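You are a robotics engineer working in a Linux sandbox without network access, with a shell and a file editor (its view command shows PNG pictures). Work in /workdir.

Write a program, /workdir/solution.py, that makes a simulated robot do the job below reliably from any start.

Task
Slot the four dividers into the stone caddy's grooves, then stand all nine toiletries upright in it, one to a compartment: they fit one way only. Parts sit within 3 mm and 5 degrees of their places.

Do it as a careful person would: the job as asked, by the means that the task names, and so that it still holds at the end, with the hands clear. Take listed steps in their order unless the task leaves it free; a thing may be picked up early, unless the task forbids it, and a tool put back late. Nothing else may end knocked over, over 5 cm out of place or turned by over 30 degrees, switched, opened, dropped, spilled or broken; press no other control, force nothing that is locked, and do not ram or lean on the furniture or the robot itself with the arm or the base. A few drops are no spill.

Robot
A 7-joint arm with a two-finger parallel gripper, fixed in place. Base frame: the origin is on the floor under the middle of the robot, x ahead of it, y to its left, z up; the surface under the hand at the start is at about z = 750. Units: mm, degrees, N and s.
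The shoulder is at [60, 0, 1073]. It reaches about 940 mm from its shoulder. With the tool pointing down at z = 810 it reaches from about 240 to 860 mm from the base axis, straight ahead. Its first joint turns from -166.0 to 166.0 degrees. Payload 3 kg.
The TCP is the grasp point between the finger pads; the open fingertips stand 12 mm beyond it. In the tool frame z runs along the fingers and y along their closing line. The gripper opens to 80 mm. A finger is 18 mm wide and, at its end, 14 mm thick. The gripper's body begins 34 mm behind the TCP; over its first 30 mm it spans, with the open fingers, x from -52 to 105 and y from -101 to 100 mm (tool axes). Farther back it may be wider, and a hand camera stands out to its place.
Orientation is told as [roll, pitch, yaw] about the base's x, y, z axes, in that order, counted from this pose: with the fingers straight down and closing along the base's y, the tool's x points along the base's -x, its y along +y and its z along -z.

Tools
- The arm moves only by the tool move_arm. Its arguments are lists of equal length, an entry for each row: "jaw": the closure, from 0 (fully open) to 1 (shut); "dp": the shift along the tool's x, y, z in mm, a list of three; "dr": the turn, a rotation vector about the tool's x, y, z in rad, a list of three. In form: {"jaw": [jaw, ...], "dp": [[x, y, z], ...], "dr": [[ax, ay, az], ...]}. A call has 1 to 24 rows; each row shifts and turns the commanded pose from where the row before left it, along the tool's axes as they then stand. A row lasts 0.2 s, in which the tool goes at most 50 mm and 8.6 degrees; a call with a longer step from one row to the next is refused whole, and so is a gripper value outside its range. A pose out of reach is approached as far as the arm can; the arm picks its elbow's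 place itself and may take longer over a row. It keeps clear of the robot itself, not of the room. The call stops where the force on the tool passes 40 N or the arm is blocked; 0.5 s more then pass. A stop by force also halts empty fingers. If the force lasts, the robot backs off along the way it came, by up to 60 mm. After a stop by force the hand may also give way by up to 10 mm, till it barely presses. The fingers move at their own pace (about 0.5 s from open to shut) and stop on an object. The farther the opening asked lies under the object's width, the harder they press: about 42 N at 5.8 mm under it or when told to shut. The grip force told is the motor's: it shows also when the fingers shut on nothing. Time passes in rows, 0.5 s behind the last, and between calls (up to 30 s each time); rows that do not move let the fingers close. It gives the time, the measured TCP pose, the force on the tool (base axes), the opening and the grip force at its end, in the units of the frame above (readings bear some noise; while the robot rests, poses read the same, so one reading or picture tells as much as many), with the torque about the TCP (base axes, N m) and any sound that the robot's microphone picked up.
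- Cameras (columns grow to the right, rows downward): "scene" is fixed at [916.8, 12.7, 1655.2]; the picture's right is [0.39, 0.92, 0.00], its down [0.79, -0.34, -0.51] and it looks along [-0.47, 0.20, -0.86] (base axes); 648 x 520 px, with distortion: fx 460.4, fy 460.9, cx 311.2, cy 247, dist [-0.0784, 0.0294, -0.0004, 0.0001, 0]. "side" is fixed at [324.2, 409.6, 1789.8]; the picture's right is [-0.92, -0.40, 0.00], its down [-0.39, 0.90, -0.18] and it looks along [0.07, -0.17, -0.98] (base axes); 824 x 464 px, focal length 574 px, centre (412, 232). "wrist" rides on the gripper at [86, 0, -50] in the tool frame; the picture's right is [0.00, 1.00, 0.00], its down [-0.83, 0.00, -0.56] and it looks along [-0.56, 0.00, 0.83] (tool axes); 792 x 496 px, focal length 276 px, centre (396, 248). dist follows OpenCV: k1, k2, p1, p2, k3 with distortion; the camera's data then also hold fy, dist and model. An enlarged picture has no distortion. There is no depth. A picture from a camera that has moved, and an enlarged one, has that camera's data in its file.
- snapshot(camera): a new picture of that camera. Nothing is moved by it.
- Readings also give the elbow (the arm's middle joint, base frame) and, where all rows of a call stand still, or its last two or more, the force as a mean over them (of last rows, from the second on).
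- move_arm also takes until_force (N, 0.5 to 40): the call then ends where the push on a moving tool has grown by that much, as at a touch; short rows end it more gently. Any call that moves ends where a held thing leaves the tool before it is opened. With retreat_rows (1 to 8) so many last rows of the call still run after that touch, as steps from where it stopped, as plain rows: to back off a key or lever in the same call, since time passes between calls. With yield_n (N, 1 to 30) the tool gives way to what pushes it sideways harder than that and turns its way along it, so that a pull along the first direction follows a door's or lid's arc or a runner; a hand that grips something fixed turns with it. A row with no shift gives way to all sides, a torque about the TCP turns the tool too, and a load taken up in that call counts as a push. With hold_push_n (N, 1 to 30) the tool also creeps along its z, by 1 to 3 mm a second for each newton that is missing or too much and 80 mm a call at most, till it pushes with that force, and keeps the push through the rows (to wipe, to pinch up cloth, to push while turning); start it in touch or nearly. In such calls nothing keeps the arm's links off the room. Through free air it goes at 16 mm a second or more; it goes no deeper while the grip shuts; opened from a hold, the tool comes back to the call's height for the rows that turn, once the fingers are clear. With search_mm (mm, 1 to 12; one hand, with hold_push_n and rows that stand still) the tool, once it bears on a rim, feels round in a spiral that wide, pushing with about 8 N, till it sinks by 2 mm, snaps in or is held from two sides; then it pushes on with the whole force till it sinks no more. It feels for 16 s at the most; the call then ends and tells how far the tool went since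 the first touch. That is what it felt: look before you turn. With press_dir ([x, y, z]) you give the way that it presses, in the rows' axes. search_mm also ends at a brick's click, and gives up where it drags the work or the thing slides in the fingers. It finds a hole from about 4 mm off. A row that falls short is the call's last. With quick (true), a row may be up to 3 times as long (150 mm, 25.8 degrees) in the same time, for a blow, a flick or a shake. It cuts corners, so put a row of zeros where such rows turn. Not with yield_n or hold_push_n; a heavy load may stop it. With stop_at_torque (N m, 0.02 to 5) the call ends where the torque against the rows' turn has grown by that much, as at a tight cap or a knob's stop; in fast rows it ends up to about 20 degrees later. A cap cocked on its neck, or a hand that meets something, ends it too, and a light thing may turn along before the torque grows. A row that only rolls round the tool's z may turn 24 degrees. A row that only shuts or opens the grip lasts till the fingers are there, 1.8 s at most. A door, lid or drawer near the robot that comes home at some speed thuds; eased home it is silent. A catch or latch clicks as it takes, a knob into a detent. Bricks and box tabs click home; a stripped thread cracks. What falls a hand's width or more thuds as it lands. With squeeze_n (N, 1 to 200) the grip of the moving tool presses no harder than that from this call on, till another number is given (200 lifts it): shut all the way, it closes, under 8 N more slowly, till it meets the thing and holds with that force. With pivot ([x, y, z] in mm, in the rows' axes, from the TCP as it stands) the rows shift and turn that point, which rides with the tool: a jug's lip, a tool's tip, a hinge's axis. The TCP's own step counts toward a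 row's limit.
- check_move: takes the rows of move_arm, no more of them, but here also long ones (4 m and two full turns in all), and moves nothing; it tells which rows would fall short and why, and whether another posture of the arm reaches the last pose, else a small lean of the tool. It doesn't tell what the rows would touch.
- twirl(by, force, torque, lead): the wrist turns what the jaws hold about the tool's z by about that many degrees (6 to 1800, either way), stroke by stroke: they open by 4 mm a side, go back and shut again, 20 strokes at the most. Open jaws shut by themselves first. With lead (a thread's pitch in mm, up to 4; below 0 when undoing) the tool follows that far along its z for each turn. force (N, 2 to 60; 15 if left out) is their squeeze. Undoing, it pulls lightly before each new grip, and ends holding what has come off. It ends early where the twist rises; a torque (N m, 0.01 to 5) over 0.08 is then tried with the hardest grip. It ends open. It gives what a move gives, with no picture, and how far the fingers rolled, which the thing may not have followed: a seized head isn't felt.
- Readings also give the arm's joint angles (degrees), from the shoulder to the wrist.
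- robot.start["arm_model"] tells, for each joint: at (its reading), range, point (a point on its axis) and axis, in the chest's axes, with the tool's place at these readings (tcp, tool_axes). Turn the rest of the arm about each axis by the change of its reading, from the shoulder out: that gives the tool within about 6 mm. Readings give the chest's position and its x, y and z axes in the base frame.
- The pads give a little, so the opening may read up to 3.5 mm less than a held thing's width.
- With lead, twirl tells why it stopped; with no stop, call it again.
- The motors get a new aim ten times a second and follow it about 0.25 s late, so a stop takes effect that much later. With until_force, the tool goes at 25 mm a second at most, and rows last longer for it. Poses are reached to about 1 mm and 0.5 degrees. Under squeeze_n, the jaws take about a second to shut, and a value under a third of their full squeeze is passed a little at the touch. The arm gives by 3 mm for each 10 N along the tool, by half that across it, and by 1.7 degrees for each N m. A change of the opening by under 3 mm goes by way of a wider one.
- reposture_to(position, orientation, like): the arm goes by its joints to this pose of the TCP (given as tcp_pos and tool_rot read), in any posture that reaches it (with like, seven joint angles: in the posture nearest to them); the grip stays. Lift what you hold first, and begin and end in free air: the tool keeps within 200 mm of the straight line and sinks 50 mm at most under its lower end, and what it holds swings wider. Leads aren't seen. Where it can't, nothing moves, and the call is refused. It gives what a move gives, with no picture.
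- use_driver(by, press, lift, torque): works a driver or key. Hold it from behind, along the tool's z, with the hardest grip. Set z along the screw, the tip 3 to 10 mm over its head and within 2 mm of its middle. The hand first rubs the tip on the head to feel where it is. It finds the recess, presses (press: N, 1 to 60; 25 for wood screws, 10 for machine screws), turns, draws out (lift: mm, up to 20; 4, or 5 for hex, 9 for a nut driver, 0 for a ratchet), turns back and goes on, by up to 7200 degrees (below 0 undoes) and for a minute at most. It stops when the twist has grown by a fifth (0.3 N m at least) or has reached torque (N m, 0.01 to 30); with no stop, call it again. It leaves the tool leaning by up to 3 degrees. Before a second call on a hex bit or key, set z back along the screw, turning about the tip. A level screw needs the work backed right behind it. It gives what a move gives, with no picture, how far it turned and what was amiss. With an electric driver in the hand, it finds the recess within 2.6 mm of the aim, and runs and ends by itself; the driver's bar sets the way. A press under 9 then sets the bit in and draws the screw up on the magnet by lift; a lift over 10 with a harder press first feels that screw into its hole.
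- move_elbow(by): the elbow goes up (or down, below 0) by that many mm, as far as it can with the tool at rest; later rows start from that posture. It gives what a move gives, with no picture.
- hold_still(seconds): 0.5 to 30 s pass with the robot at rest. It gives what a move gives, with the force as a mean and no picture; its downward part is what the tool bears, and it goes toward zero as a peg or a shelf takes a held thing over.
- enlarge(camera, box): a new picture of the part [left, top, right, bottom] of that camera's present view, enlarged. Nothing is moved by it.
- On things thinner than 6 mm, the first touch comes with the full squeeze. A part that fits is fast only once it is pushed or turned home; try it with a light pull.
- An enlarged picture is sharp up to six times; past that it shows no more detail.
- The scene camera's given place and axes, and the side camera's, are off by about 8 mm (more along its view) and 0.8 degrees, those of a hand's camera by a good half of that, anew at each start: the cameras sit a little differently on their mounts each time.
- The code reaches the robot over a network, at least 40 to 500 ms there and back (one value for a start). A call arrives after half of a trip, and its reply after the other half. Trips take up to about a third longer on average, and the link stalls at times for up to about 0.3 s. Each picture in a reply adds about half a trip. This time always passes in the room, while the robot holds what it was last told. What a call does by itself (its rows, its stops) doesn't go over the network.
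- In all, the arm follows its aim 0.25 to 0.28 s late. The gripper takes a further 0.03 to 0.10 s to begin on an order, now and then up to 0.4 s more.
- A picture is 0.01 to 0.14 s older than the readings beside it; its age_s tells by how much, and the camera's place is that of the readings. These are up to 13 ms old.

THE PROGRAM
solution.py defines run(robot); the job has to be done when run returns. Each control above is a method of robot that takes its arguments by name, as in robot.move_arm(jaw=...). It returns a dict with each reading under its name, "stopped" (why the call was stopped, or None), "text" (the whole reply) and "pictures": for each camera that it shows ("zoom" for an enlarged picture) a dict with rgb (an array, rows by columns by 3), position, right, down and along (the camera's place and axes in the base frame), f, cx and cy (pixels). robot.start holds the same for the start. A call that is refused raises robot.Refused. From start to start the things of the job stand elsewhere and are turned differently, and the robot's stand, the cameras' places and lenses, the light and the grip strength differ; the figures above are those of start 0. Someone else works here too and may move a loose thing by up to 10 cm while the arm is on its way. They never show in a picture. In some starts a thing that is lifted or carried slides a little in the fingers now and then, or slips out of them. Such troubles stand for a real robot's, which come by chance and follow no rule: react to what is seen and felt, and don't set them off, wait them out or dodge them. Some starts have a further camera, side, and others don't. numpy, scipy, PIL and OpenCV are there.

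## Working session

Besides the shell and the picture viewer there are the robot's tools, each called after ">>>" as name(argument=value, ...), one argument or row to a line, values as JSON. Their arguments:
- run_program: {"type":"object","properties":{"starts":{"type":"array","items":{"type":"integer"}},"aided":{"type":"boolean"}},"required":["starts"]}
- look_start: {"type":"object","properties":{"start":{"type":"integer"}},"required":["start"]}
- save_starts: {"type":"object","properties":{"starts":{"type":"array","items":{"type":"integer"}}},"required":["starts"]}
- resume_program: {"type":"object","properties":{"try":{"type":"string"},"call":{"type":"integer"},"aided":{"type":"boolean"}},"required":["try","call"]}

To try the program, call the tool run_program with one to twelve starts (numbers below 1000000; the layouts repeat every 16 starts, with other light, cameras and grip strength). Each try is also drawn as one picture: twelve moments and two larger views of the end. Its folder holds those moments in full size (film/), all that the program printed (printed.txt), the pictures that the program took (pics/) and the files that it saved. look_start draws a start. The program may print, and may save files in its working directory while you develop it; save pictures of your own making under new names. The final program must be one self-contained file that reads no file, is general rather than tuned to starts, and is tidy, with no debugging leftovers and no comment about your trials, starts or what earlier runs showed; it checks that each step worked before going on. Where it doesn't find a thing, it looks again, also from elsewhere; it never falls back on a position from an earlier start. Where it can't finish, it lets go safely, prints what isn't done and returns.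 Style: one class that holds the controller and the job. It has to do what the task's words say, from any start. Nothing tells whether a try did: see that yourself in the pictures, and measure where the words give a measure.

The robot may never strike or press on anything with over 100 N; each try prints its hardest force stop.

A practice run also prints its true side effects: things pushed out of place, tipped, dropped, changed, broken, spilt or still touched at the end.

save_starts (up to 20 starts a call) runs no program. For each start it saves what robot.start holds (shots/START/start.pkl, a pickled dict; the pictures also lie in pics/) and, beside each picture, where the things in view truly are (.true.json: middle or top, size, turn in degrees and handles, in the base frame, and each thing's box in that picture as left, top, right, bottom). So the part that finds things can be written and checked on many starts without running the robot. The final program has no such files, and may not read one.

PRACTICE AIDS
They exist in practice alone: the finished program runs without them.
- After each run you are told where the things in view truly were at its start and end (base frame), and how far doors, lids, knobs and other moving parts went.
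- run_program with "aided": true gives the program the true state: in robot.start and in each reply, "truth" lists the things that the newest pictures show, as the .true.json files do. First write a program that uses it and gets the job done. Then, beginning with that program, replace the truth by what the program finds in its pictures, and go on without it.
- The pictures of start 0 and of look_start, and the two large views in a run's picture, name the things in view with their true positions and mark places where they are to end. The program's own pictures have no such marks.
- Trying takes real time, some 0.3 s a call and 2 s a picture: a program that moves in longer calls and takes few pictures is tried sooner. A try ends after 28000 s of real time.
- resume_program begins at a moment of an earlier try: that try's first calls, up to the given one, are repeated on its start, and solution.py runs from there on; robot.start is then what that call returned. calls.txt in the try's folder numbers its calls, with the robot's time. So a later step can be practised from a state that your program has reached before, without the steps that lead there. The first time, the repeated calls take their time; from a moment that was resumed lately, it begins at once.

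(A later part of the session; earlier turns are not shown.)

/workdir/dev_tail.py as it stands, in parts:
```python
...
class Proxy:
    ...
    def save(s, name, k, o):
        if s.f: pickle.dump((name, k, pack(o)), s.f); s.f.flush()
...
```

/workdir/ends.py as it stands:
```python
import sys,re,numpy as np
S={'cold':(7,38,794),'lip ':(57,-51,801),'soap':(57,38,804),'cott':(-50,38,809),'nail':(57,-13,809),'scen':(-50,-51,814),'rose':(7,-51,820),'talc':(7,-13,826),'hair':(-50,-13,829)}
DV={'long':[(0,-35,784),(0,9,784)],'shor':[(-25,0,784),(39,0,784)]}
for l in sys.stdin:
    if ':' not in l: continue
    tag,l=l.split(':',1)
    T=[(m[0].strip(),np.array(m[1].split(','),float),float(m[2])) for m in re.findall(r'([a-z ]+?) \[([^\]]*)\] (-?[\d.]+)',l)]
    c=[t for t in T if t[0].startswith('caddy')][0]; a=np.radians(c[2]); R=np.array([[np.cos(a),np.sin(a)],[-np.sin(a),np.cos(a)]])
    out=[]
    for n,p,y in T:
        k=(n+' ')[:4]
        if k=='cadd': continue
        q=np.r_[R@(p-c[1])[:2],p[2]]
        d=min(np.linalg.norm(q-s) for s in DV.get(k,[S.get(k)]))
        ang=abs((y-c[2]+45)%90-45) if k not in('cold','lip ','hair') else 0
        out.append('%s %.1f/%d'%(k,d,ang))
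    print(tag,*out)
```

>>> run_program(
  starts=[204,205,206,207,208,209,210,211],
  aided=false,
)

```text
start 204: the program ran to its end; ended at 1290 s after 684 calls; force stops 0; side effects: none; picture: runs/028_start204/film.png
truly, at the start (base frame, mm): long divider middle [489.0, 192.0, 774.0], turned -45.0 degrees; short divider middle [630.0, 50.0, 774.0], turned 135.0 degrees; long divider middle [660.0, 80.0, 774.0], turned 135.0 degrees; short divider middle [518.0, 222.0, 774.0], turned -45.0 degrees; cold cream jar middle [747.0, -72.0, 784.0], turned 161.0 degrees; lip balm middle [399.0, 475.0, 782.0], turned -71.0 degrees; soap carton middle [504.0, 299.0, 794.0], turned -94.0 degrees; cotton bud box middle [897.0, 9.0, 794.0], turned -134.0 degrees; nail polish middle [866.0, -76.0, 790.0], turned -154.0 degrees; scent bottle middle [443.0, 515.0, 795.0], turned -35.0 degrees; rose water bottle middle [828.0, 308.0, 801.0], turned -179.0 degrees; talc tin middle [570.0, 368.0, 816.0], turned 109.0 degrees; hair oil bottle middle [373.0, 299.0, 819.0], turned -11.0 degrees; black work board middle [640.0, 202.0, 760.0], turned -45.0 degrees; stone caddy middle [675.0, 237.0, 779.0], turned -45.0 degrees
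truly, at the end (base frame, mm): long divider middle [650.0, 212.0, 784.0], turned -45.0 degrees; short divider middle [703.0, 209.0, 784.0], turned 45.0 degrees; long divider middle [681.0, 243.0, 784.0], turned -45.0 degrees; short divider middle [657.0, 254.0, 784.0], turned 45.0 degrees; cold cream jar middle [707.0, 259.0, 794.0], turned -172.0 degrees; lip balm middle [679.0, 161.0, 801.0], turned -110.0 degrees; soap carton middle [743.0, 223.0, 804.0], turned 135.0 degrees; cotton bud box middle [666.0, 299.0, 809.0], turned -45.0 degrees; nail polish middle [707.0, 188.0, 809.0], turned 135.0 degrees; scent bottle middle [604.0, 237.0, 814.0], turned -45.0 degrees; rose water bottle middle [643.0, 197.0, 820.0], turned 135.0 degrees; talc tin middle [671.0, 223.0, 826.0], turned 135.0 degrees; hair oil bottle middle [630.0, 263.0, 829.0], turned -30.0 degrees; stone caddy middle [675.0, 237.0, 779.0], turned -45.0 degrees; black work board middle [640.0, 202.0, 760.0], turned -45.0 degrees; kettle lid middle [879.0, 523.0, 925.0], turned 32.0 degrees
truly, parts that move: sundries drawer slides from 0 (shut) to 310 (open) mm: 0 at the start, 0 to 0 on the way, 0 at the end
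Done: four dividers and nine toiletries are in the caddy.

start 205: the program ran to its end; ended at 1233 s after 669 calls; force stops 0; side effects: none; picture: runs/028_start205/film.png
truly, at the start (base frame, mm): long divider middle [488.0, 333.0, 774.0], turned -45.0 degrees; short divider middle [630.0, 192.0, 774.0], turned 135.0 degrees; long divider middle [660.0, 222.0, 774.0], turned 135.0 degrees; short divider middle [518.0, 363.0, 774.0], turned -45.0 degrees; cold cream jar middle [935.0, 117.0, 775.0], turned -128.0 degrees; lip balm middle [435.0, 441.0, 791.0], turned -111.0 degrees; soap carton middle [462.0, 527.0, 794.0], turned 153.0 degrees; cotton bud box middle [790.0, 152.0, 799.0], turned 56.0 degrees; nail polish middle [740.0, 251.0, 799.0], turned 62.0 degrees; scent bottle middle [300.0, 527.0, 795.0], turned -65.0 degrees; rose water bottle middle [904.0, 223.0, 810.0], turned 31.0 degrees; talc tin middle [536.0, 413.0, 816.0], turned 32.0 degrees; hair oil bottle middle [379.0, 611.0, 810.0], turned -130.0 degrees; black work board middle [640.0, 343.0, 760.0], turned -45.0 degrees; stone caddy middle [675.0, 379.0, 779.0], turned -45.0 degrees
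truly, at the end (base frame, mm): long divider middle [682.0, 385.0, 784.0], turned -45.0 degrees; short divider middle [657.0, 397.0, 784.0], turned 45.0 degrees; long divider middle [650.0, 354.0, 784.0], turned -45.0 degrees; short divider middle [702.0, 351.0, 784.0], turned 45.0 degrees; cold cream jar middle [706.0, 401.0, 794.0], turned -143.0 degrees; lip balm middle [679.0, 302.0, 801.0], turned -130.0 degrees; soap carton middle [742.0, 366.0, 804.0], turned -45.0 degrees; cotton bud box middle [666.0, 441.0, 809.0], turned 135.0 degrees; nail polish middle [706.0, 330.0, 809.0], turned 136.0 degrees; scent bottle middle [604.0, 378.0, 814.0], turned -44.0 degrees; rose water bottle middle [644.0, 338.0, 820.0], turned -45.0 degrees; talc tin middle [670.0, 365.0, 826.0], turned -44.0 degrees; hair oil bottle middle [630.0, 405.0, 829.0], turned -153.0 degrees; stone caddy middle [675.0, 379.0, 779.0], turned -45.0 degrees; black work board middle [640.0, 343.0, 760.0], turned -45.0 degrees; kettle lid middle [879.0, 664.0, 925.0], turned 32.0 degrees
truly, parts that move: cutlery drawer slides from 0 (shut) to 310 (open) mm: 0 at the start, 0 to 0 on the way, 0 at the end; sundries drawer slides from 0 (shut) to 310 (open) mm: 0 at the start, 0 to 0 on the way, 0 at the end
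Done: four dividers and nine toiletries are in the caddy.

start 206: the program ran to its end; ended at 1061 s after 664 calls; force stops 1, the hardest at 40 N; side effects: none; picture: runs/028_start206/film.png
truly, at the start (base frame, mm): long divider middle [524.0, 227.0, 774.0], turned -45.0 degrees; short divider middle [665.0, 86.0, 774.0], turned 135.0 degrees; long divider middle [695.0, 116.0, 774.0], turned 135.0 degrees; short divider middle [554.0, 257.0, 774.0], turned -45.0 degrees; cold cream jar middle [754.0, -19.0, 784.0], turned -63.0 degrees; lip balm middle [436.0, 500.0, 782.0], turned 76.0 degrees; soap carton middle [480.0, 553.0, 785.0], turned 46.0 degrees; cotton bud box middle [868.0, 166.0, 799.0], turned -178.0 degrees; nail polish middle [962.0, -12.0, 790.0], turned -115.0 degrees; scent bottle middle [336.0, 404.0, 795.0], turned -125.0 degrees; rose water bottle middle [772.0, 402.0, 801.0], turned 111.0 degrees; talc tin middle [636.0, 410.0, 816.0], turned -40.0 degrees; hair oil bottle middle [571.0, 352.0, 819.0], turned 62.0 degrees
truly, at the end (base frame, mm): long divider middle [686.0, 248.0, 784.0], turned -45.0 degrees; short divider middle [739.0, 245.0, 784.0], turned 45.0 degrees; long divider middle [717.0, 279.0, 784.0], turned -45.0 degrees; short divider middle [693.0, 290.0, 784.0], turned 45.0 degrees; cold cream jar middle [742.0, 294.0, 794.0], turned -32.0 degrees; lip balm middle [716.0, 196.0, 801.0], turned 37.0 degrees; soap carton middle [778.0, 258.0, 804.0], turned -45.0 degrees; cotton bud box middle [702.0, 334.0, 809.0], turned -45.0 degrees; nail polish middle [742.0, 222.0, 809.0], turned -45.0 degrees; scent bottle middle [640.0, 271.0, 814.0], turned 135.0 degrees; rose water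 bottle middle [680.0, 231.0, 820.0], turned 136.0 degrees; talc tin middle [706.0, 258.0, 826.0], turned -45.0 degrees; hair oil bottle middle [666.0, 299.0, 829.0], turned 62.0 degrees; stone caddy middle [711.0, 272.0, 779.0], turned -45.0 degrees; black work board middle [675.0, 237.0, 760.0], turned -45.0 degrees; kettle lid middle [915.0, 558.0, 925.0], turned 32.0 degrees
truly, parts that move: sundries drawer slides from 0 (shut) to 310 (open) mm: 0 at the start, 0 to 0 on the way, 0 at the end; cutlery drawer slides from 0 (shut) to 310 (open) mm: 0 at the start, 0 to 0 on the way, 0 at the end
Done: four dividers and nine toiletries are in the caddy.

start 207: the program ran to its end; ended at 1142 s after 706 calls; force stops 0; side effects: none; picture: runs/028_start207/film.png
truly, at the start (base frame, mm): long divider middle [524.0, 298.0, 774.0], turned -45.0 degrees; short divider middle [665.0, 157.0, 774.0], turned 135.0 degrees; long divider middle [695.0, 186.0, 774.0], turned 135.0 degrees; short divider middle [554.0, 328.0, 774.0], turned -45.0 degrees; cold cream jar middle [777.0, 87.0, 784.0], turned 53.0 degrees; lip balm middle [422.0, 498.0, 782.0], turned 11.0 degrees; soap carton middle [573.0, 417.0, 794.0], turned 35.0 degrees; cotton bud box middle [890.0, 185.0, 799.0], turned 164.0 degrees; nail polish middle [841.0, 135.0, 799.0], turned -62.0 degrees; scent bottle middle [457.0, 591.0, 795.0], turned 36.0 degrees; rose water bottle middle [645.0, 496.0, 810.0], turned 27.0 degrees; talc tin middle [453.0, 411.0, 816.0], turned 166.0 degrees; hair oil bottle middle [485.0, 638.0, 769.0], turned 34.0 degrees
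truly, at the end (base frame, mm): long divider middle [717.0, 350.0, 784.0], turned -45.0 degrees; short divider middle [738.0, 316.0, 784.0], turned 45.0 degrees; long divider middle [686.0, 318.0, 784.0], turned -45.0 degrees; short divider middle [692.0, 361.0, 784.0], turned 45.0 degrees; cold cream jar middle [742.0, 365.0, 794.0], turned 67.0 degrees; lip balm middle [715.0, 266.0, 801.0], turned -26.0 degrees; soap carton middle [778.0, 331.0, 804.0], turned -45.0 degrees; cotton bud box middle [702.0, 406.0, 809.0], turned 135.0 degrees; nail polish middle [742.0, 293.0, 809.0], turned -44.0 degrees; scent bottle middle [639.0, 343.0, 814.0], turned -45.0 degrees; rose water bottle middle [680.0, 302.0, 820.0], turned -44.0 degrees; talc tin middle [707.0, 330.0, 826.0], turned 135.0 degrees; hair oil bottle middle [667.0, 370.0, 829.0], turned -31.0 degrees; stone caddy middle [711.0, 343.0, 779.0], turned -45.0 degrees; black work board middle [675.0, 308.0, 760.0], turned -45.0 degrees; kettle lid middle [915.0, 629.0, 925.0], turned 32.0 degrees
Done: four dividers and nine toiletries are in the caddy.

start 208: the program ran to its end; ended at 968 s after 630 calls; force stops 0; side effects: none; picture: runs/028_start208/film.png
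truly, at the start (base frame, mm): long divider middle [382.0, 227.0, 774.0], turned -45.0 degrees; short divider middle [524.0, 86.0, 774.0], turned 135.0 degrees; long divider middle [554.0, 115.0, 774.0], turned 135.0 degrees; short divider middle [412.0, 257.0, 774.0], turned -45.0 degrees; cold cream jar middle [797.0, 97.0, 784.0], turned -45.0 degrees; lip balm middle [268.0, 333.0, 791.0], turned -24.0 degrees; soap carton middle [337.0, 346.0, 794.0], turned 79.0 degrees; cotton bud box middle [661.0, 132.0, 799.0], turned 130.0 degrees; nail polish middle [722.0, 41.0, 799.0], turned 134.0 degrees; scent bottle middle [382.0, 439.0, 804.0], turned 110.0 degrees; rose water bottle middle [772.0, 173.0, 810.0], turned -22.0 degrees; talc tin middle [495.0, 410.0, 816.0], turned -40.0 degrees; hair oil bottle middle [297.0, 516.0, 810.0], turned 166.0 degrees; right wardrobe door middle [108.0, 802.0, 1231.0], turned to 0.0 degrees (shut 0.0, open 86.0)
truly, at the end (base frame, mm): long divider middle [544.0, 248.0, 784.0], turned -45.0 degrees; short divider middle [597.0, 245.0, 784.0], turned 45.0 degrees; long divider middle [575.0, 279.0, 784.0], turned -45.0 degrees; short divider middle [551.0, 290.0, 784.0], turned 45.0 degrees; cold cream jar middle [601.0, 295.0, 794.0], turned -29.0 degrees; lip balm middle [574.0, 197.0, 801.0], turned -55.0 degrees; soap carton middle [637.0, 260.0, 804.0], turned 135.0 degrees; cotton bud box middle [561.0, 336.0, 809.0], turned 135.0 degrees; nail polish middle [600.0, 223.0, 809.0], turned 135.0 degrees; scent bottle middle [497.0, 272.0, 814.0], turned 136.0 degrees; rose water bottle middle [537.0, 232.0, 820.0], turned -46.0 degrees; talc tin middle [565.0, 259.0, 826.0], turned -45.0 degrees; hair oil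 bottle middle [523.0, 300.0, 829.0], turned 130.0 degrees; stone caddy middle [569.0, 273.0, 779.0], turned -45.0 degrees; black work board middle [534.0, 237.0, 760.0], turned -45.0 degrees; kettle lid middle [773.0, 558.0, 925.0], turned 32.0 degrees
truly, parts that move: right wardrobe door turns from 0 (shut) to 86 (open) degrees: 0 at the start, 0 to 0 on the way, 0 at the end
Done: four dividers and nine toiletries are in the caddy.

start 209: the program ran to its end; ended at 1305 s after 722 calls; force stops 0; side effects: none; picture: runs/028_start209/film.png
truly, at the start (base frame, mm): long divider middle [453.0, 227.0, 774.0], turned -45.0 degrees; short divider middle [595.0, 86.0, 774.0], turned 135.0 degrees; long divider middle [624.0, 115.0, 774.0], turned 135.0 degrees; short divider middle [483.0, 257.0, 774.0], turned -45.0 degrees; cold cream jar middle [807.0, -83.0, 775.0], turned -14.0 degrees; lip balm middle [332.0, 350.0, 791.0], turned 133.0 degrees; soap carton middle [403.0, 535.0, 785.0], turned 116.0 degrees; cotton bud box middle [768.0, 96.0, 799.0], turned 168.0 degrees; nail polish middle [673.0, 124.0, 799.0], turned -3.0 degrees; scent bottle middle [511.0, 363.0, 804.0], turned -14.0 degrees; rose water bottle middle [818.0, 324.0, 762.0], turned -26.0 degrees; talc tin middle [725.0, 175.0, 816.0], turned -39.0 degrees; hair oil bottle middle [447.0, 393.0, 819.0], turned 164.0 degrees; black work board middle [605.0, 237.0, 760.0], turned -45.0 degrees; stone caddy middle [640.0, 272.0, 779.0], turned -45.0 degrees
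truly, at the end (base frame, mm): long divider middle [615.0, 247.0, 784.0], turned -45.0 degrees; short divider middle [622.0, 290.0, 784.0], turned 45.0 degrees; long divider middle [646.0, 279.0, 784.0], turned -45.0 degrees; short divider middle [667.0, 245.0, 784.0], turned 45.0 degrees; cold cream jar middle [671.0, 294.0, 794.0], turned 28.0 degrees; lip balm middle [644.0, 196.0, 801.0], turned 93.0 degrees; soap carton middle [707.0, 259.0, 804.0], turned 135.0 degrees; cotton bud box middle [632.0, 335.0, 809.0], turned 135.0 degrees; nail polish middle [671.0, 223.0, 809.0], turned -46.0 degrees; scent bottle middle [568.0, 271.0, 814.0], turned -45.0 degrees; rose water bottle middle [609.0, 231.0, 820.0], turned -45.0 degrees; talc tin middle [635.0, 258.0, 826.0], turned -44.0 degrees; hair oil bottle middle [594.0, 298.0, 829.0], turned 155.0 degrees; stone caddy middle [640.0, 272.0, 779.0], turned -45.0 degrees; black work board middle [605.0, 237.0, 760.0], turned -45.0 degrees; kettle lid middle [844.0, 558.0, 925.0], turned 32.0 degrees
truly, parts that move: cutlery drawer slides from 0 (shut) to 310 (open) mm: 0 at the start, 0 to 0 on the way, 0 at the end
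Setback: the cold cream jar isn't clear to take where it was seen.
Done: four dividers and nine toiletries are in the caddy.

start 210: the program ran to its end; ended at 1189 s after 717 calls; force stops 0; side effects: none; picture: runs/028_start210/film.png
truly, at the start (base frame, mm): long divider middle [210.0, 531.0, 774.0], turned 0.0 degrees; short divider middle [410.0, 531.0, 774.0], turned 180.0 degrees; long divider middle [410.0, 573.0, 774.0], turned -180.0 degrees; short divider middle [210.0, 573.0, 774.0], turned 0.0 degrees; cold cream jar middle [563.0, 528.0, 784.0], turned 64.0 degrees; lip balm middle [101.0, 582.0, 791.0], turned -79.0 degrees; soap carton middle [444.0, 650.0, 794.0], turned -148.0 degrees; cotton bud box middle [552.0, 715.0, 799.0], turned -158.0 degrees; nail polish middle [532.0, 612.0, 799.0], turned -126.0 degrees; scent bottle middle [75.0, 680.0, 804.0], turned 131.0 degrees; rose water bottle middle [202.0, 823.0, 801.0], turned -16.0 degrees; talc tin middle [151.0, 700.0, 816.0], turned 132.0 degrees; hair oil bottle middle [86.0, 509.0, 819.0], turned -153.0 degrees
truly, at the end (base frame, mm): long divider middle [310.0, 704.0, 784.0], turned 0.0 degrees; short divider middle [349.0, 695.0, 784.0], turned 90.0 degrees; long divider middle [310.0, 660.0, 784.0], turned 0.0 degrees; short divider middle [285.0, 695.0, 784.0], turned 90.0 degrees; cold cream jar middle [317.0, 733.0, 794.0], turned 91.0 degrees; lip balm middle [368.0, 644.0, 801.0], turned -103.0 degrees; soap carton middle [367.0, 733.0, 804.0], turned 180.0 degrees; cotton bud box middle [260.0, 733.0, 809.0], turned 180.0 degrees; nail polish middle [367.0, 682.0, 809.0], turned -180.0 degrees; scent bottle middle [260.0, 644.0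, 814.0], turned -179.0 degrees; rose water bottle middle [317.0, 643.0, 820.0], turned 1.0 degrees; talc tin middle [317.0, 682.0, 826.0], turned -1.0 degrees; hair oil bottle middle [259.0, 682.0, 829.0], turned -170.0 degrees; stone caddy middle [310.0, 695.0, 779.0], turned 0.0 degrees; black work board middle [310.0, 645.0, 760.0], turned 0.0 degrees; kettle lid middle [253.0, 1041.0, 925.0], turned 77.0 degrees
truly, parts that move: sundries drawer slides from 0 (shut) to 310 (open) mm: 0 at the start, 0 to 0 on the way, 0 at the end; cutlery drawer slides from 0 (shut) to 310 (open) mm: 0 at the start, 0 to 0 on the way, 0 at the end
Done: four dividers and nine toiletries are in the caddy.

start 211: the program ran to its end; ended at 1209 s after 752 calls; force stops 0; side effects: none; picture: runs/028_start211/film.png
truly, at the start (base frame, mm): long divider middle [418.0, 263.0, 774.0], turned -45.0 degrees; short divider middle [559.0, 121.0, 774.0], turned 135.0 degrees; long divider middle [589.0, 151.0, 774.0], turned 135.0 degrees; short divider middle [447.0, 292.0, 774.0], turned -45.0 degrees; cold cream jar middle [703.0, 195.0, 784.0], turned 180.0 degrees; lip balm middle [456.0, 408.0, 791.0], turned 3.0 degrees; soap carton middle [445.0, 490.0, 794.0], turned -107.0 degrees; cotton bud box middle [823.0, 50.0, 790.0], turned 93.0 degrees; nail polish middle [786.0, 154.0, 799.0], turned 166.0 degrees; scent bottle middle [286.0, 453.0, 795.0], turned -130.0 degrees; rose water bottle middle [777.0, 256.0, 810.0], turned 28.0 degrees; talc tin middle [320.0, 545.0, 807.0], turned -15.0 degrees; hair oil bottle middle [386.0, 578.0, 810.0], turned -43.0 degrees; black work board middle [569.0, 272.0, 760.0], turned -45.0 degrees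; stone caddy middle [604.0, 308.0, 779.0], turned -45.0 degrees
truly, at the end (base frame, mm): long divider middle [580.0, 283.0, 784.0], turned -45.0 degrees; short divider middle [632.0, 280.0, 784.0], turned 45.0 degrees; long divider middle [611.0, 314.0, 784.0], turned -45.0 degrees; short divider middle [587.0, 326.0, 784.0], turned 45.0 degrees; cold cream jar middle [636.0, 329.0, 794.0], turned -173.0 degrees; lip balm middle [609.0, 232.0, 801.0], turned -21.0 degrees; soap carton middle [672.0, 294.0, 804.0], turned -45.0 degrees; cotton bud box middle [596.0, 370.0, 809.0], turned 135.0 degrees; nail polish middle [635.0, 258.0, 809.0], turned 134.0 degrees; scent bottle middle [533.0, 307.0, 814.0], turned 135.0 degrees; rose water bottle middle [574.0, 266.0, 820.0], turned -45.0 degrees; talc tin middle [601.0, 294.0, 826.0], turned -45.0 degrees; hair oil bottle middle [560.0, 335.0, 829.0], turned -73.0 degrees; stone caddy middle [605.0, 308.0, 779.0], turned -45.0 degrees; black work board middle [569.0, 272.0, 760.0], turned -45.0 degrees; kettle lid middle [809.0, 593.0, 925.0], turned 32.0 degrees
truly, parts that move: cutlery drawer slides from 0 (shut) to 310 (open) mm: 0 at the start, 0 to 0 on the way, 0 at the end; sundries drawer slides from 0 (shut) to 310 (open) mm: 0 at the start, 0 to 0 on the way, 0 at the end; right wardrobe door turns from 0 (shut) to 86 (open) degrees: 0 at the start, 0 to 0 on the way, 0 at the end
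Setback: the cold cream jar isn't clear to take where it was seen.
Setback: the cotton bud box slipped out of the fingers.
Setback: the scent bottle slipped out of the fingers.
Setback: the talc tin slipped out of the fingers.
Done: four dividers and nine toiletries are in the caddy.
```

```bash
cd /workdir; cp solution.py solution_final_027.py; python3 ends.py <<'E'
204: long [650,212,784] -45; short [703,209,784] 45; long [681,243,784] -45; short [657,254,784] 45; cold [707,259,794] 0; lip [679,161,801] 0; soap [743,223,804] 135; cott [666,299,809] -45; nail [707,188,809] 135; scen [604,237,814] -45; rose [643,197,820] 135; talc [671,223,826] 135; hair [630,263,829] 0; caddy [675,237,779] -45
205: long [682,385,784] -45; short [657,397,784] 45; long [650,354,784] -45; short [702,351,784] 45; cold [706,401,794] 0; lip [679,302,801] 0; soap [742,366,804] -45; cott [666,441,809] 135; nail [706,330,809] 136; scen [604,378,814] -44; rose [644,338,820] -45; talc [670,365,826] -44; hair [630,405,829] 0; caddy [675,379,779] -45
206: long [686,248,784] -45; short [739,245,784] 45; long [717,279,784] -45; short [693,290,784] 45; cold [742,294,794] 0; lip [716,196,801] 0; soap [778,258,804] -45; cott [702,334,809] -45; nail [742,222,809] -45; scen [640,271,814] 135; rose [680,231,820] 136; talc [706,258,826] -45; hair [666,299,829] 0; caddy [711,272,779] -45
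207: long [717,350,784] -45; short [738,316,784] 45; long [686,318,784] -45; short [692,361,784] 45; cold [742,365,794] 0; lip [715,266,801] 0; soap [778,331,804] -45; cott [702,406,809] 135; nail [742,293,809] -44; scen [639,343,814] -45; rose [680,302,820] -44; talc [707,330,826] 135; hair [667,370,829] 0; caddy [711,343,779] -45
208: long [544,248,784] -45; short [597,245,784] 45; long [575,279,784] -45; short [551,290,784] 45; cold [601,295,794] 0; lip [574,197,801] 0; soap [637,260,804] 135; cott [561,336,809] 135; nail [600,223,809] 135; scen [497,272,814] 136; rose [537,232,820] -46; talc [565,259,826] -45; hair [523,300,829] 0; caddy [569,273,779] -45
209: long [615,247,784] -45; short [622,290,784] 45; long [646,279,784] -45; short [667,245,784] 45; cold [671,294,794] 0; lip [644,196,801] 0; soap [707,259,804] 135; cott [632,335,809] 135; nail [671,223,809] -46; scen [568,271,814] -45; rose [609,231,820] -45; talc [635,258,826] -44; hair [594,298,829] 0; caddy [640,272,779] -45
210: long [310,704,784] 0; short [349,695,784] 90; long [310,660,784] 0; short [285,695,784] 90; cold [317,733,794] 0; lip [368,644,801] 0; soap [367,733,804] 180; cott [260,733,809] 180; nail [367,682,809] -180; scen [260,644,814] -179; rose [317,643,820] 1; talc [317,682,826] -1; hair [259,682,829] 0; caddy [310,695,779] 0
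211: long [580,283,784] -45; short [632,280,784] 45; long [611,314,784] -45; short [587,326,784] 45; cold [636,329,794] 0; lip [609,232,801] 0; soap [672,294,804] -45; cott [596,370,809] 135; nail [635,258,809] 134; scen [533,307,814] 135; rose [574,266,820] -45; talc [601,294,826] -45; hair [560,335,829] 0; caddy [605,308,779] -45
E
```

```text
204 long 0.4/0 shor 0.6/0 long 0.5/0 shor 0.8/0 cold 0.2/0 lip  0.4/0 soap 1.0/0 cott 0.6/0 nail 1.0/0 scen 0.8/0 rose 1.3/0 talc 0.3/0 hair 0.5/0
205 long 0.7/0 shor 0.5/0 long 0.4/0 shor 0.7/0 cold 0.8/0 lip  0.7/0 soap 0.5/0 cott 0.6/0 nail 0.5/1 scen 0.5/1 rose 0.1/0 talc 0.8/1 hair 0.5/0
206 long 0.8/0 shor 0.7/0 long 0.7/0 shor 0.5/0 cold 0.8/0 lip  0.8/0 soap 0.6/0 cott 0.6/0 nail 0.5/0 scen 0.5/0 rose 0.1/1 talc 0.8/0 hair 1.0/0
207 long 0.7/0 shor 0.8/0 long 0.4/0 shor 1.4/0 cold 0.8/0 lip  0.7/0 soap 1.4/0 cott 0.9/0 nail 0.5/1 scen 0.9/0 rose 0.1/1 talc 1.2/0 hair 1.0/0
208 long 0.4/0 shor 0.6/0 long 0.5/0 shor 0.8/0 cold 0.2/0 lip  0.8/0 soap 0.9/0 cott 0.9/0 nail 0.5/0 scen 0.7/1 rose 0.9/1 talc 0.3/0 hair 1.7/0
209 long 0.4/0 shor 0.5/0 long 0.7/0 shor 0.8/0 cold 0.8/0 lip  0.4/0 soap 0.5/0 cott 0.9/0 nail 0.5/1 scen 0.7/0 rose 0.1/0 talc 0.8/1 hair 1.5/0
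210 long 0.0/0 shor 0.0/0 long 0.0/0 shor 0.0/0 cold 0.0/0 lip  1.0/0 soap 0.0/0 cott 0.0/0 nail 0.0/0 scen 0.0/1 rose 1.0/1 talc 0.0/1 hair 1.0/0
211 long 0.4/0 shor 0.7/0 long 0.5/0 shor 0.5/0 cold 1.2/0 lip  0.4/0 soap 0.6/0 cott 0.6/0 nail 1.2/1 scen 0.7/0 rose 1.0/0 talc 0.3/0 hair 1.0/0
```

View /workdir/runs/028_start211/film.png

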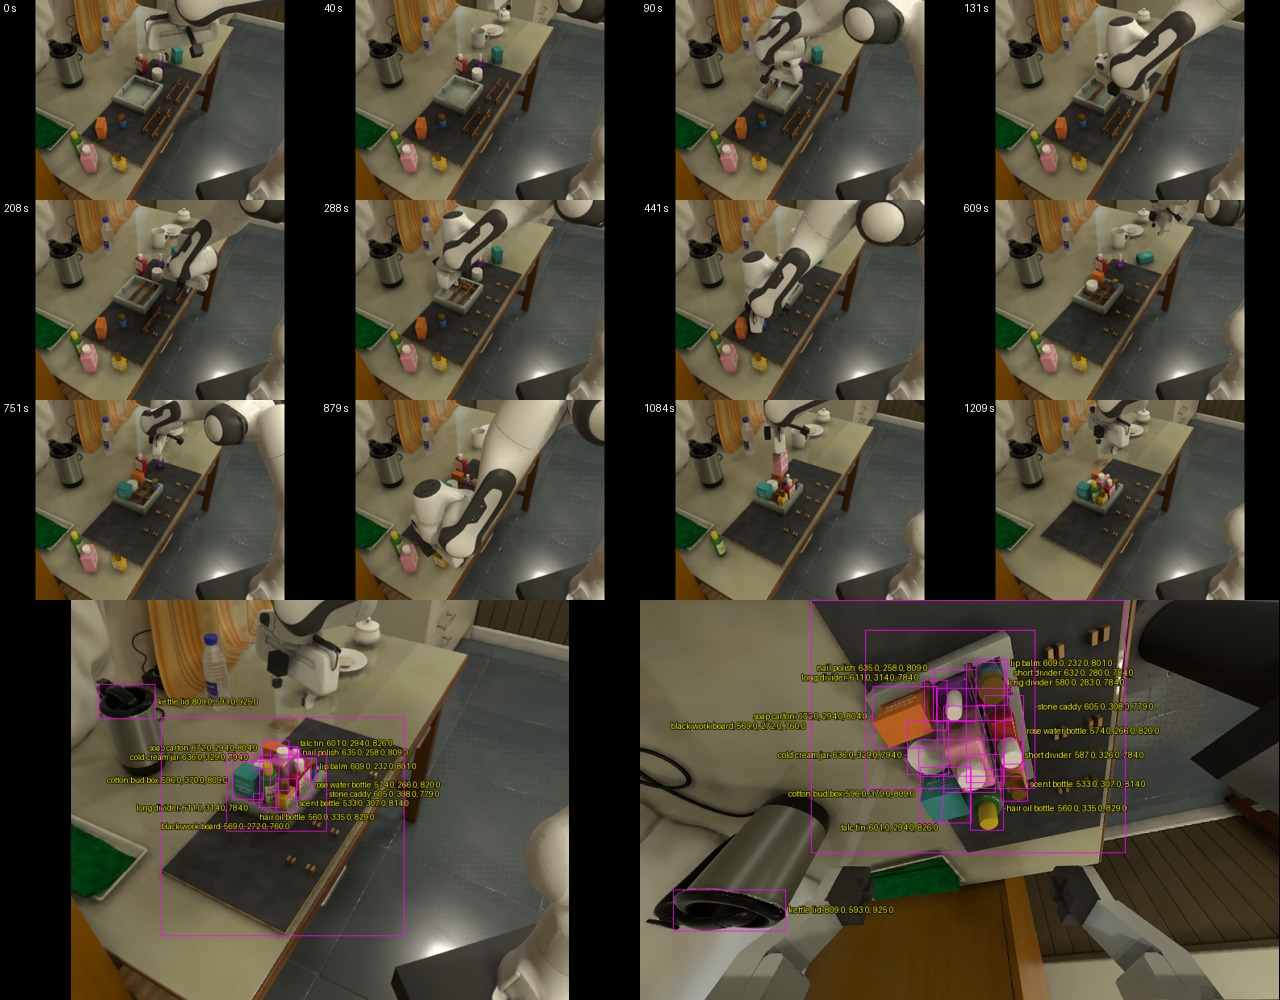

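```bash
cd /workdir; ls runs/028_start211/pics | grep png | tail -6; python3 - <<'E'
import glob
from PIL import Image
ims=[]
for r in ('028_start211','027_start203'):
    for f in sorted(glob.glob(f'runs/{r}/pics/*.png'),key=lambda s:int(s.split('/')[-1].split('_')[0]))[-4:]:
        im=Image.open(f).convert('RGB'); w,h=im.size
        ims.append(im.crop((w//2-160,h//2-200,w//2+160,h//2+120)).resize((480,480),Image.LANCZOS))
o=Image.new('RGB',(1920,960))
for i,im in enumerate(ims): o.paste(im,(i%4*480,i//4*480))
o.save('end_views.png')
E
sed -n 1,60p solution.py; grep -n -i -E "trial|start [0-9]|run [0-9]|debug|todo|truth|open\(|pickle|imwrite|\.save\(|earlier" solution.py; grep -n "^class\|print(" solution.py; cmp solution.py runs/028_start211/solution.py && echo same
```

```text
777_zoom.png
803_zoom.png
806_wrist.png
809_wrist.png
811_wrist.png
813_wrist.png
"""Slot four dividers into the stone caddy, then stand nine toiletries in its compartments.

Everything is located by fitting its known shape to the wrist camera's pictures.  A pose is a
4 x 4 matrix in the base frame; lengths are in mm and angles in degrees.  The caddy's frame has x
along its long side, y away from the dividers' racks, and z = 0 on the work board.
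"""
from types import SimpleNamespace as Record

import cv2
import numpy as np
from numpy.linalg import inv, norm
from scipy.ndimage import maximum_filter1d
from scipy.spatial import KDTree
from scipy.spatial.transform import Rotation

# The work board and the caddy.
TABLE_Z = 750.0
BOARD_THICKNESS = 9.0
BOARD_MIDDLE, BOARD_HALF = np.array([0.0, -50.0]), np.array([290.0, 140.0])
OUTER_HALF, INNER_HALF = np.array([85.0, 77.0]), np.array([73.0, 65.0])
FLOOR, RIM = 10.0, 40.0
GROOVES = ((-25.0, 39.0), (-35.0, 9.0))
GROOVE_MOUTH, GROOVE_DEPTH = 7.7, 5.0
DIVIDER_THICKNESS, DIVIDER_HEIGHT, CHAMFER = 4.0, 30.0, 1.5
DIVIDER_LENGTHS = (155.0, 139.0)

# Regions round the caddy, as lower and upper corner: where loose things are looked for, where
# they may be set aside, and where the hand may go.
SEARCH_AREA = np.array([[-462.0, -196.0], [490.0, 270.0]])
SPARE_AREA = np.array([[-410.0, -190.0], [420.0, 240.0]])
HAND_AREA = np.array([[-620.0, -700.0], [540.0, 268.0]])
WARDROBE_CORNER = (-461.0, 22.0)    # the arm has to stay to the right of it or in front of it
SAFE_HEIGHT = 146.0     # over the board: clears the tallest toiletry, wherever it stands
CARRY_CLEARANCE = 26.0
TIME_ALLOWED = 7000.0

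# name: footprint, is round, body's height, edge radius, colour, cap's (diameter, top, colour)
TOILETRIES = {
    "cold cream jar": ((51, 51), True, 50, 2.0, "white", None),
    "lip balm": ((25, 25), True, 46, 2.0, "blue", (25, 64, "gold")),
    "soap carton": ((29, 51), False, 70, 0.8, "orange", None),
    "cotton bud box": ((43, 51), False, 80, 1.0, "teal", None),
    "nail polish": ((29, 37), False, 42, 4.5, "purple", (15, 80, "white")),
    "scent bottle": ((43, 25), False, 62, 3.5, "yellow", (18, 90, "gold")),
    "rose water bottle": ((57, 25), False, 78, 4.5, "red", (20, 102, "white")),
    "talc tin": ((57, 37), False, 98, 5.0, "pink", (26, 114, "white")),
    "hair oil bottle": ((37, 37), True, 96, 4.0, "green", (20, 120, "yellow")),
}

# colour: hue, its tolerance, least and most saturation, with the caddy's stone taken as grey
COLOURS = {
    "white": (0, 900, -1.0, 0.24), "blue": (218, 28, 0.28, 2.0), "gold": (36, 24, 0.45, 2.0),
    "orange": (24, 14, 0.60, 2.0), "teal": (180, 32, 0.25, 2.0), "purple": (287, 32, 0.28, 2.0),
    "yellow": (46, 13, 0.60, 2.0), "red": (358, 15, 0.55, 2.0), "pink": (342, 27, 0.20, 0.58),
    "green": (112, 38, 0.30, 2.0), "wood": (25, 18, 0.33, 2.0),
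}
LABELLED, LABEL_SIZE = ("red", "green", "yellow", "pink"), 45.0     # bodies with a paper label

# The arm: shoulder to elbow, elbow to wrist, and from the wrist across and along the tool's axis.
UPPER_ARM, FOREARM, WRIST_OFFSET, TOOL_LENGTH = 326.6, 392.8, 88.0, 207.0
663:class CaddyJob:
802:                print(f"Setback: {setback}.")
2146:            print(f"Setback: {setback}.")
2184:                print(f"Setback: {setback}.")
2191:            print("Not done: the caddy wasn't found.")
2199:                print("Done: four dividers and nine toiletries are in the caddy.")
2201:        print("Not in the caddy:", ", ".join(t.name for t in self.things if not self.seated(t)))
same
```

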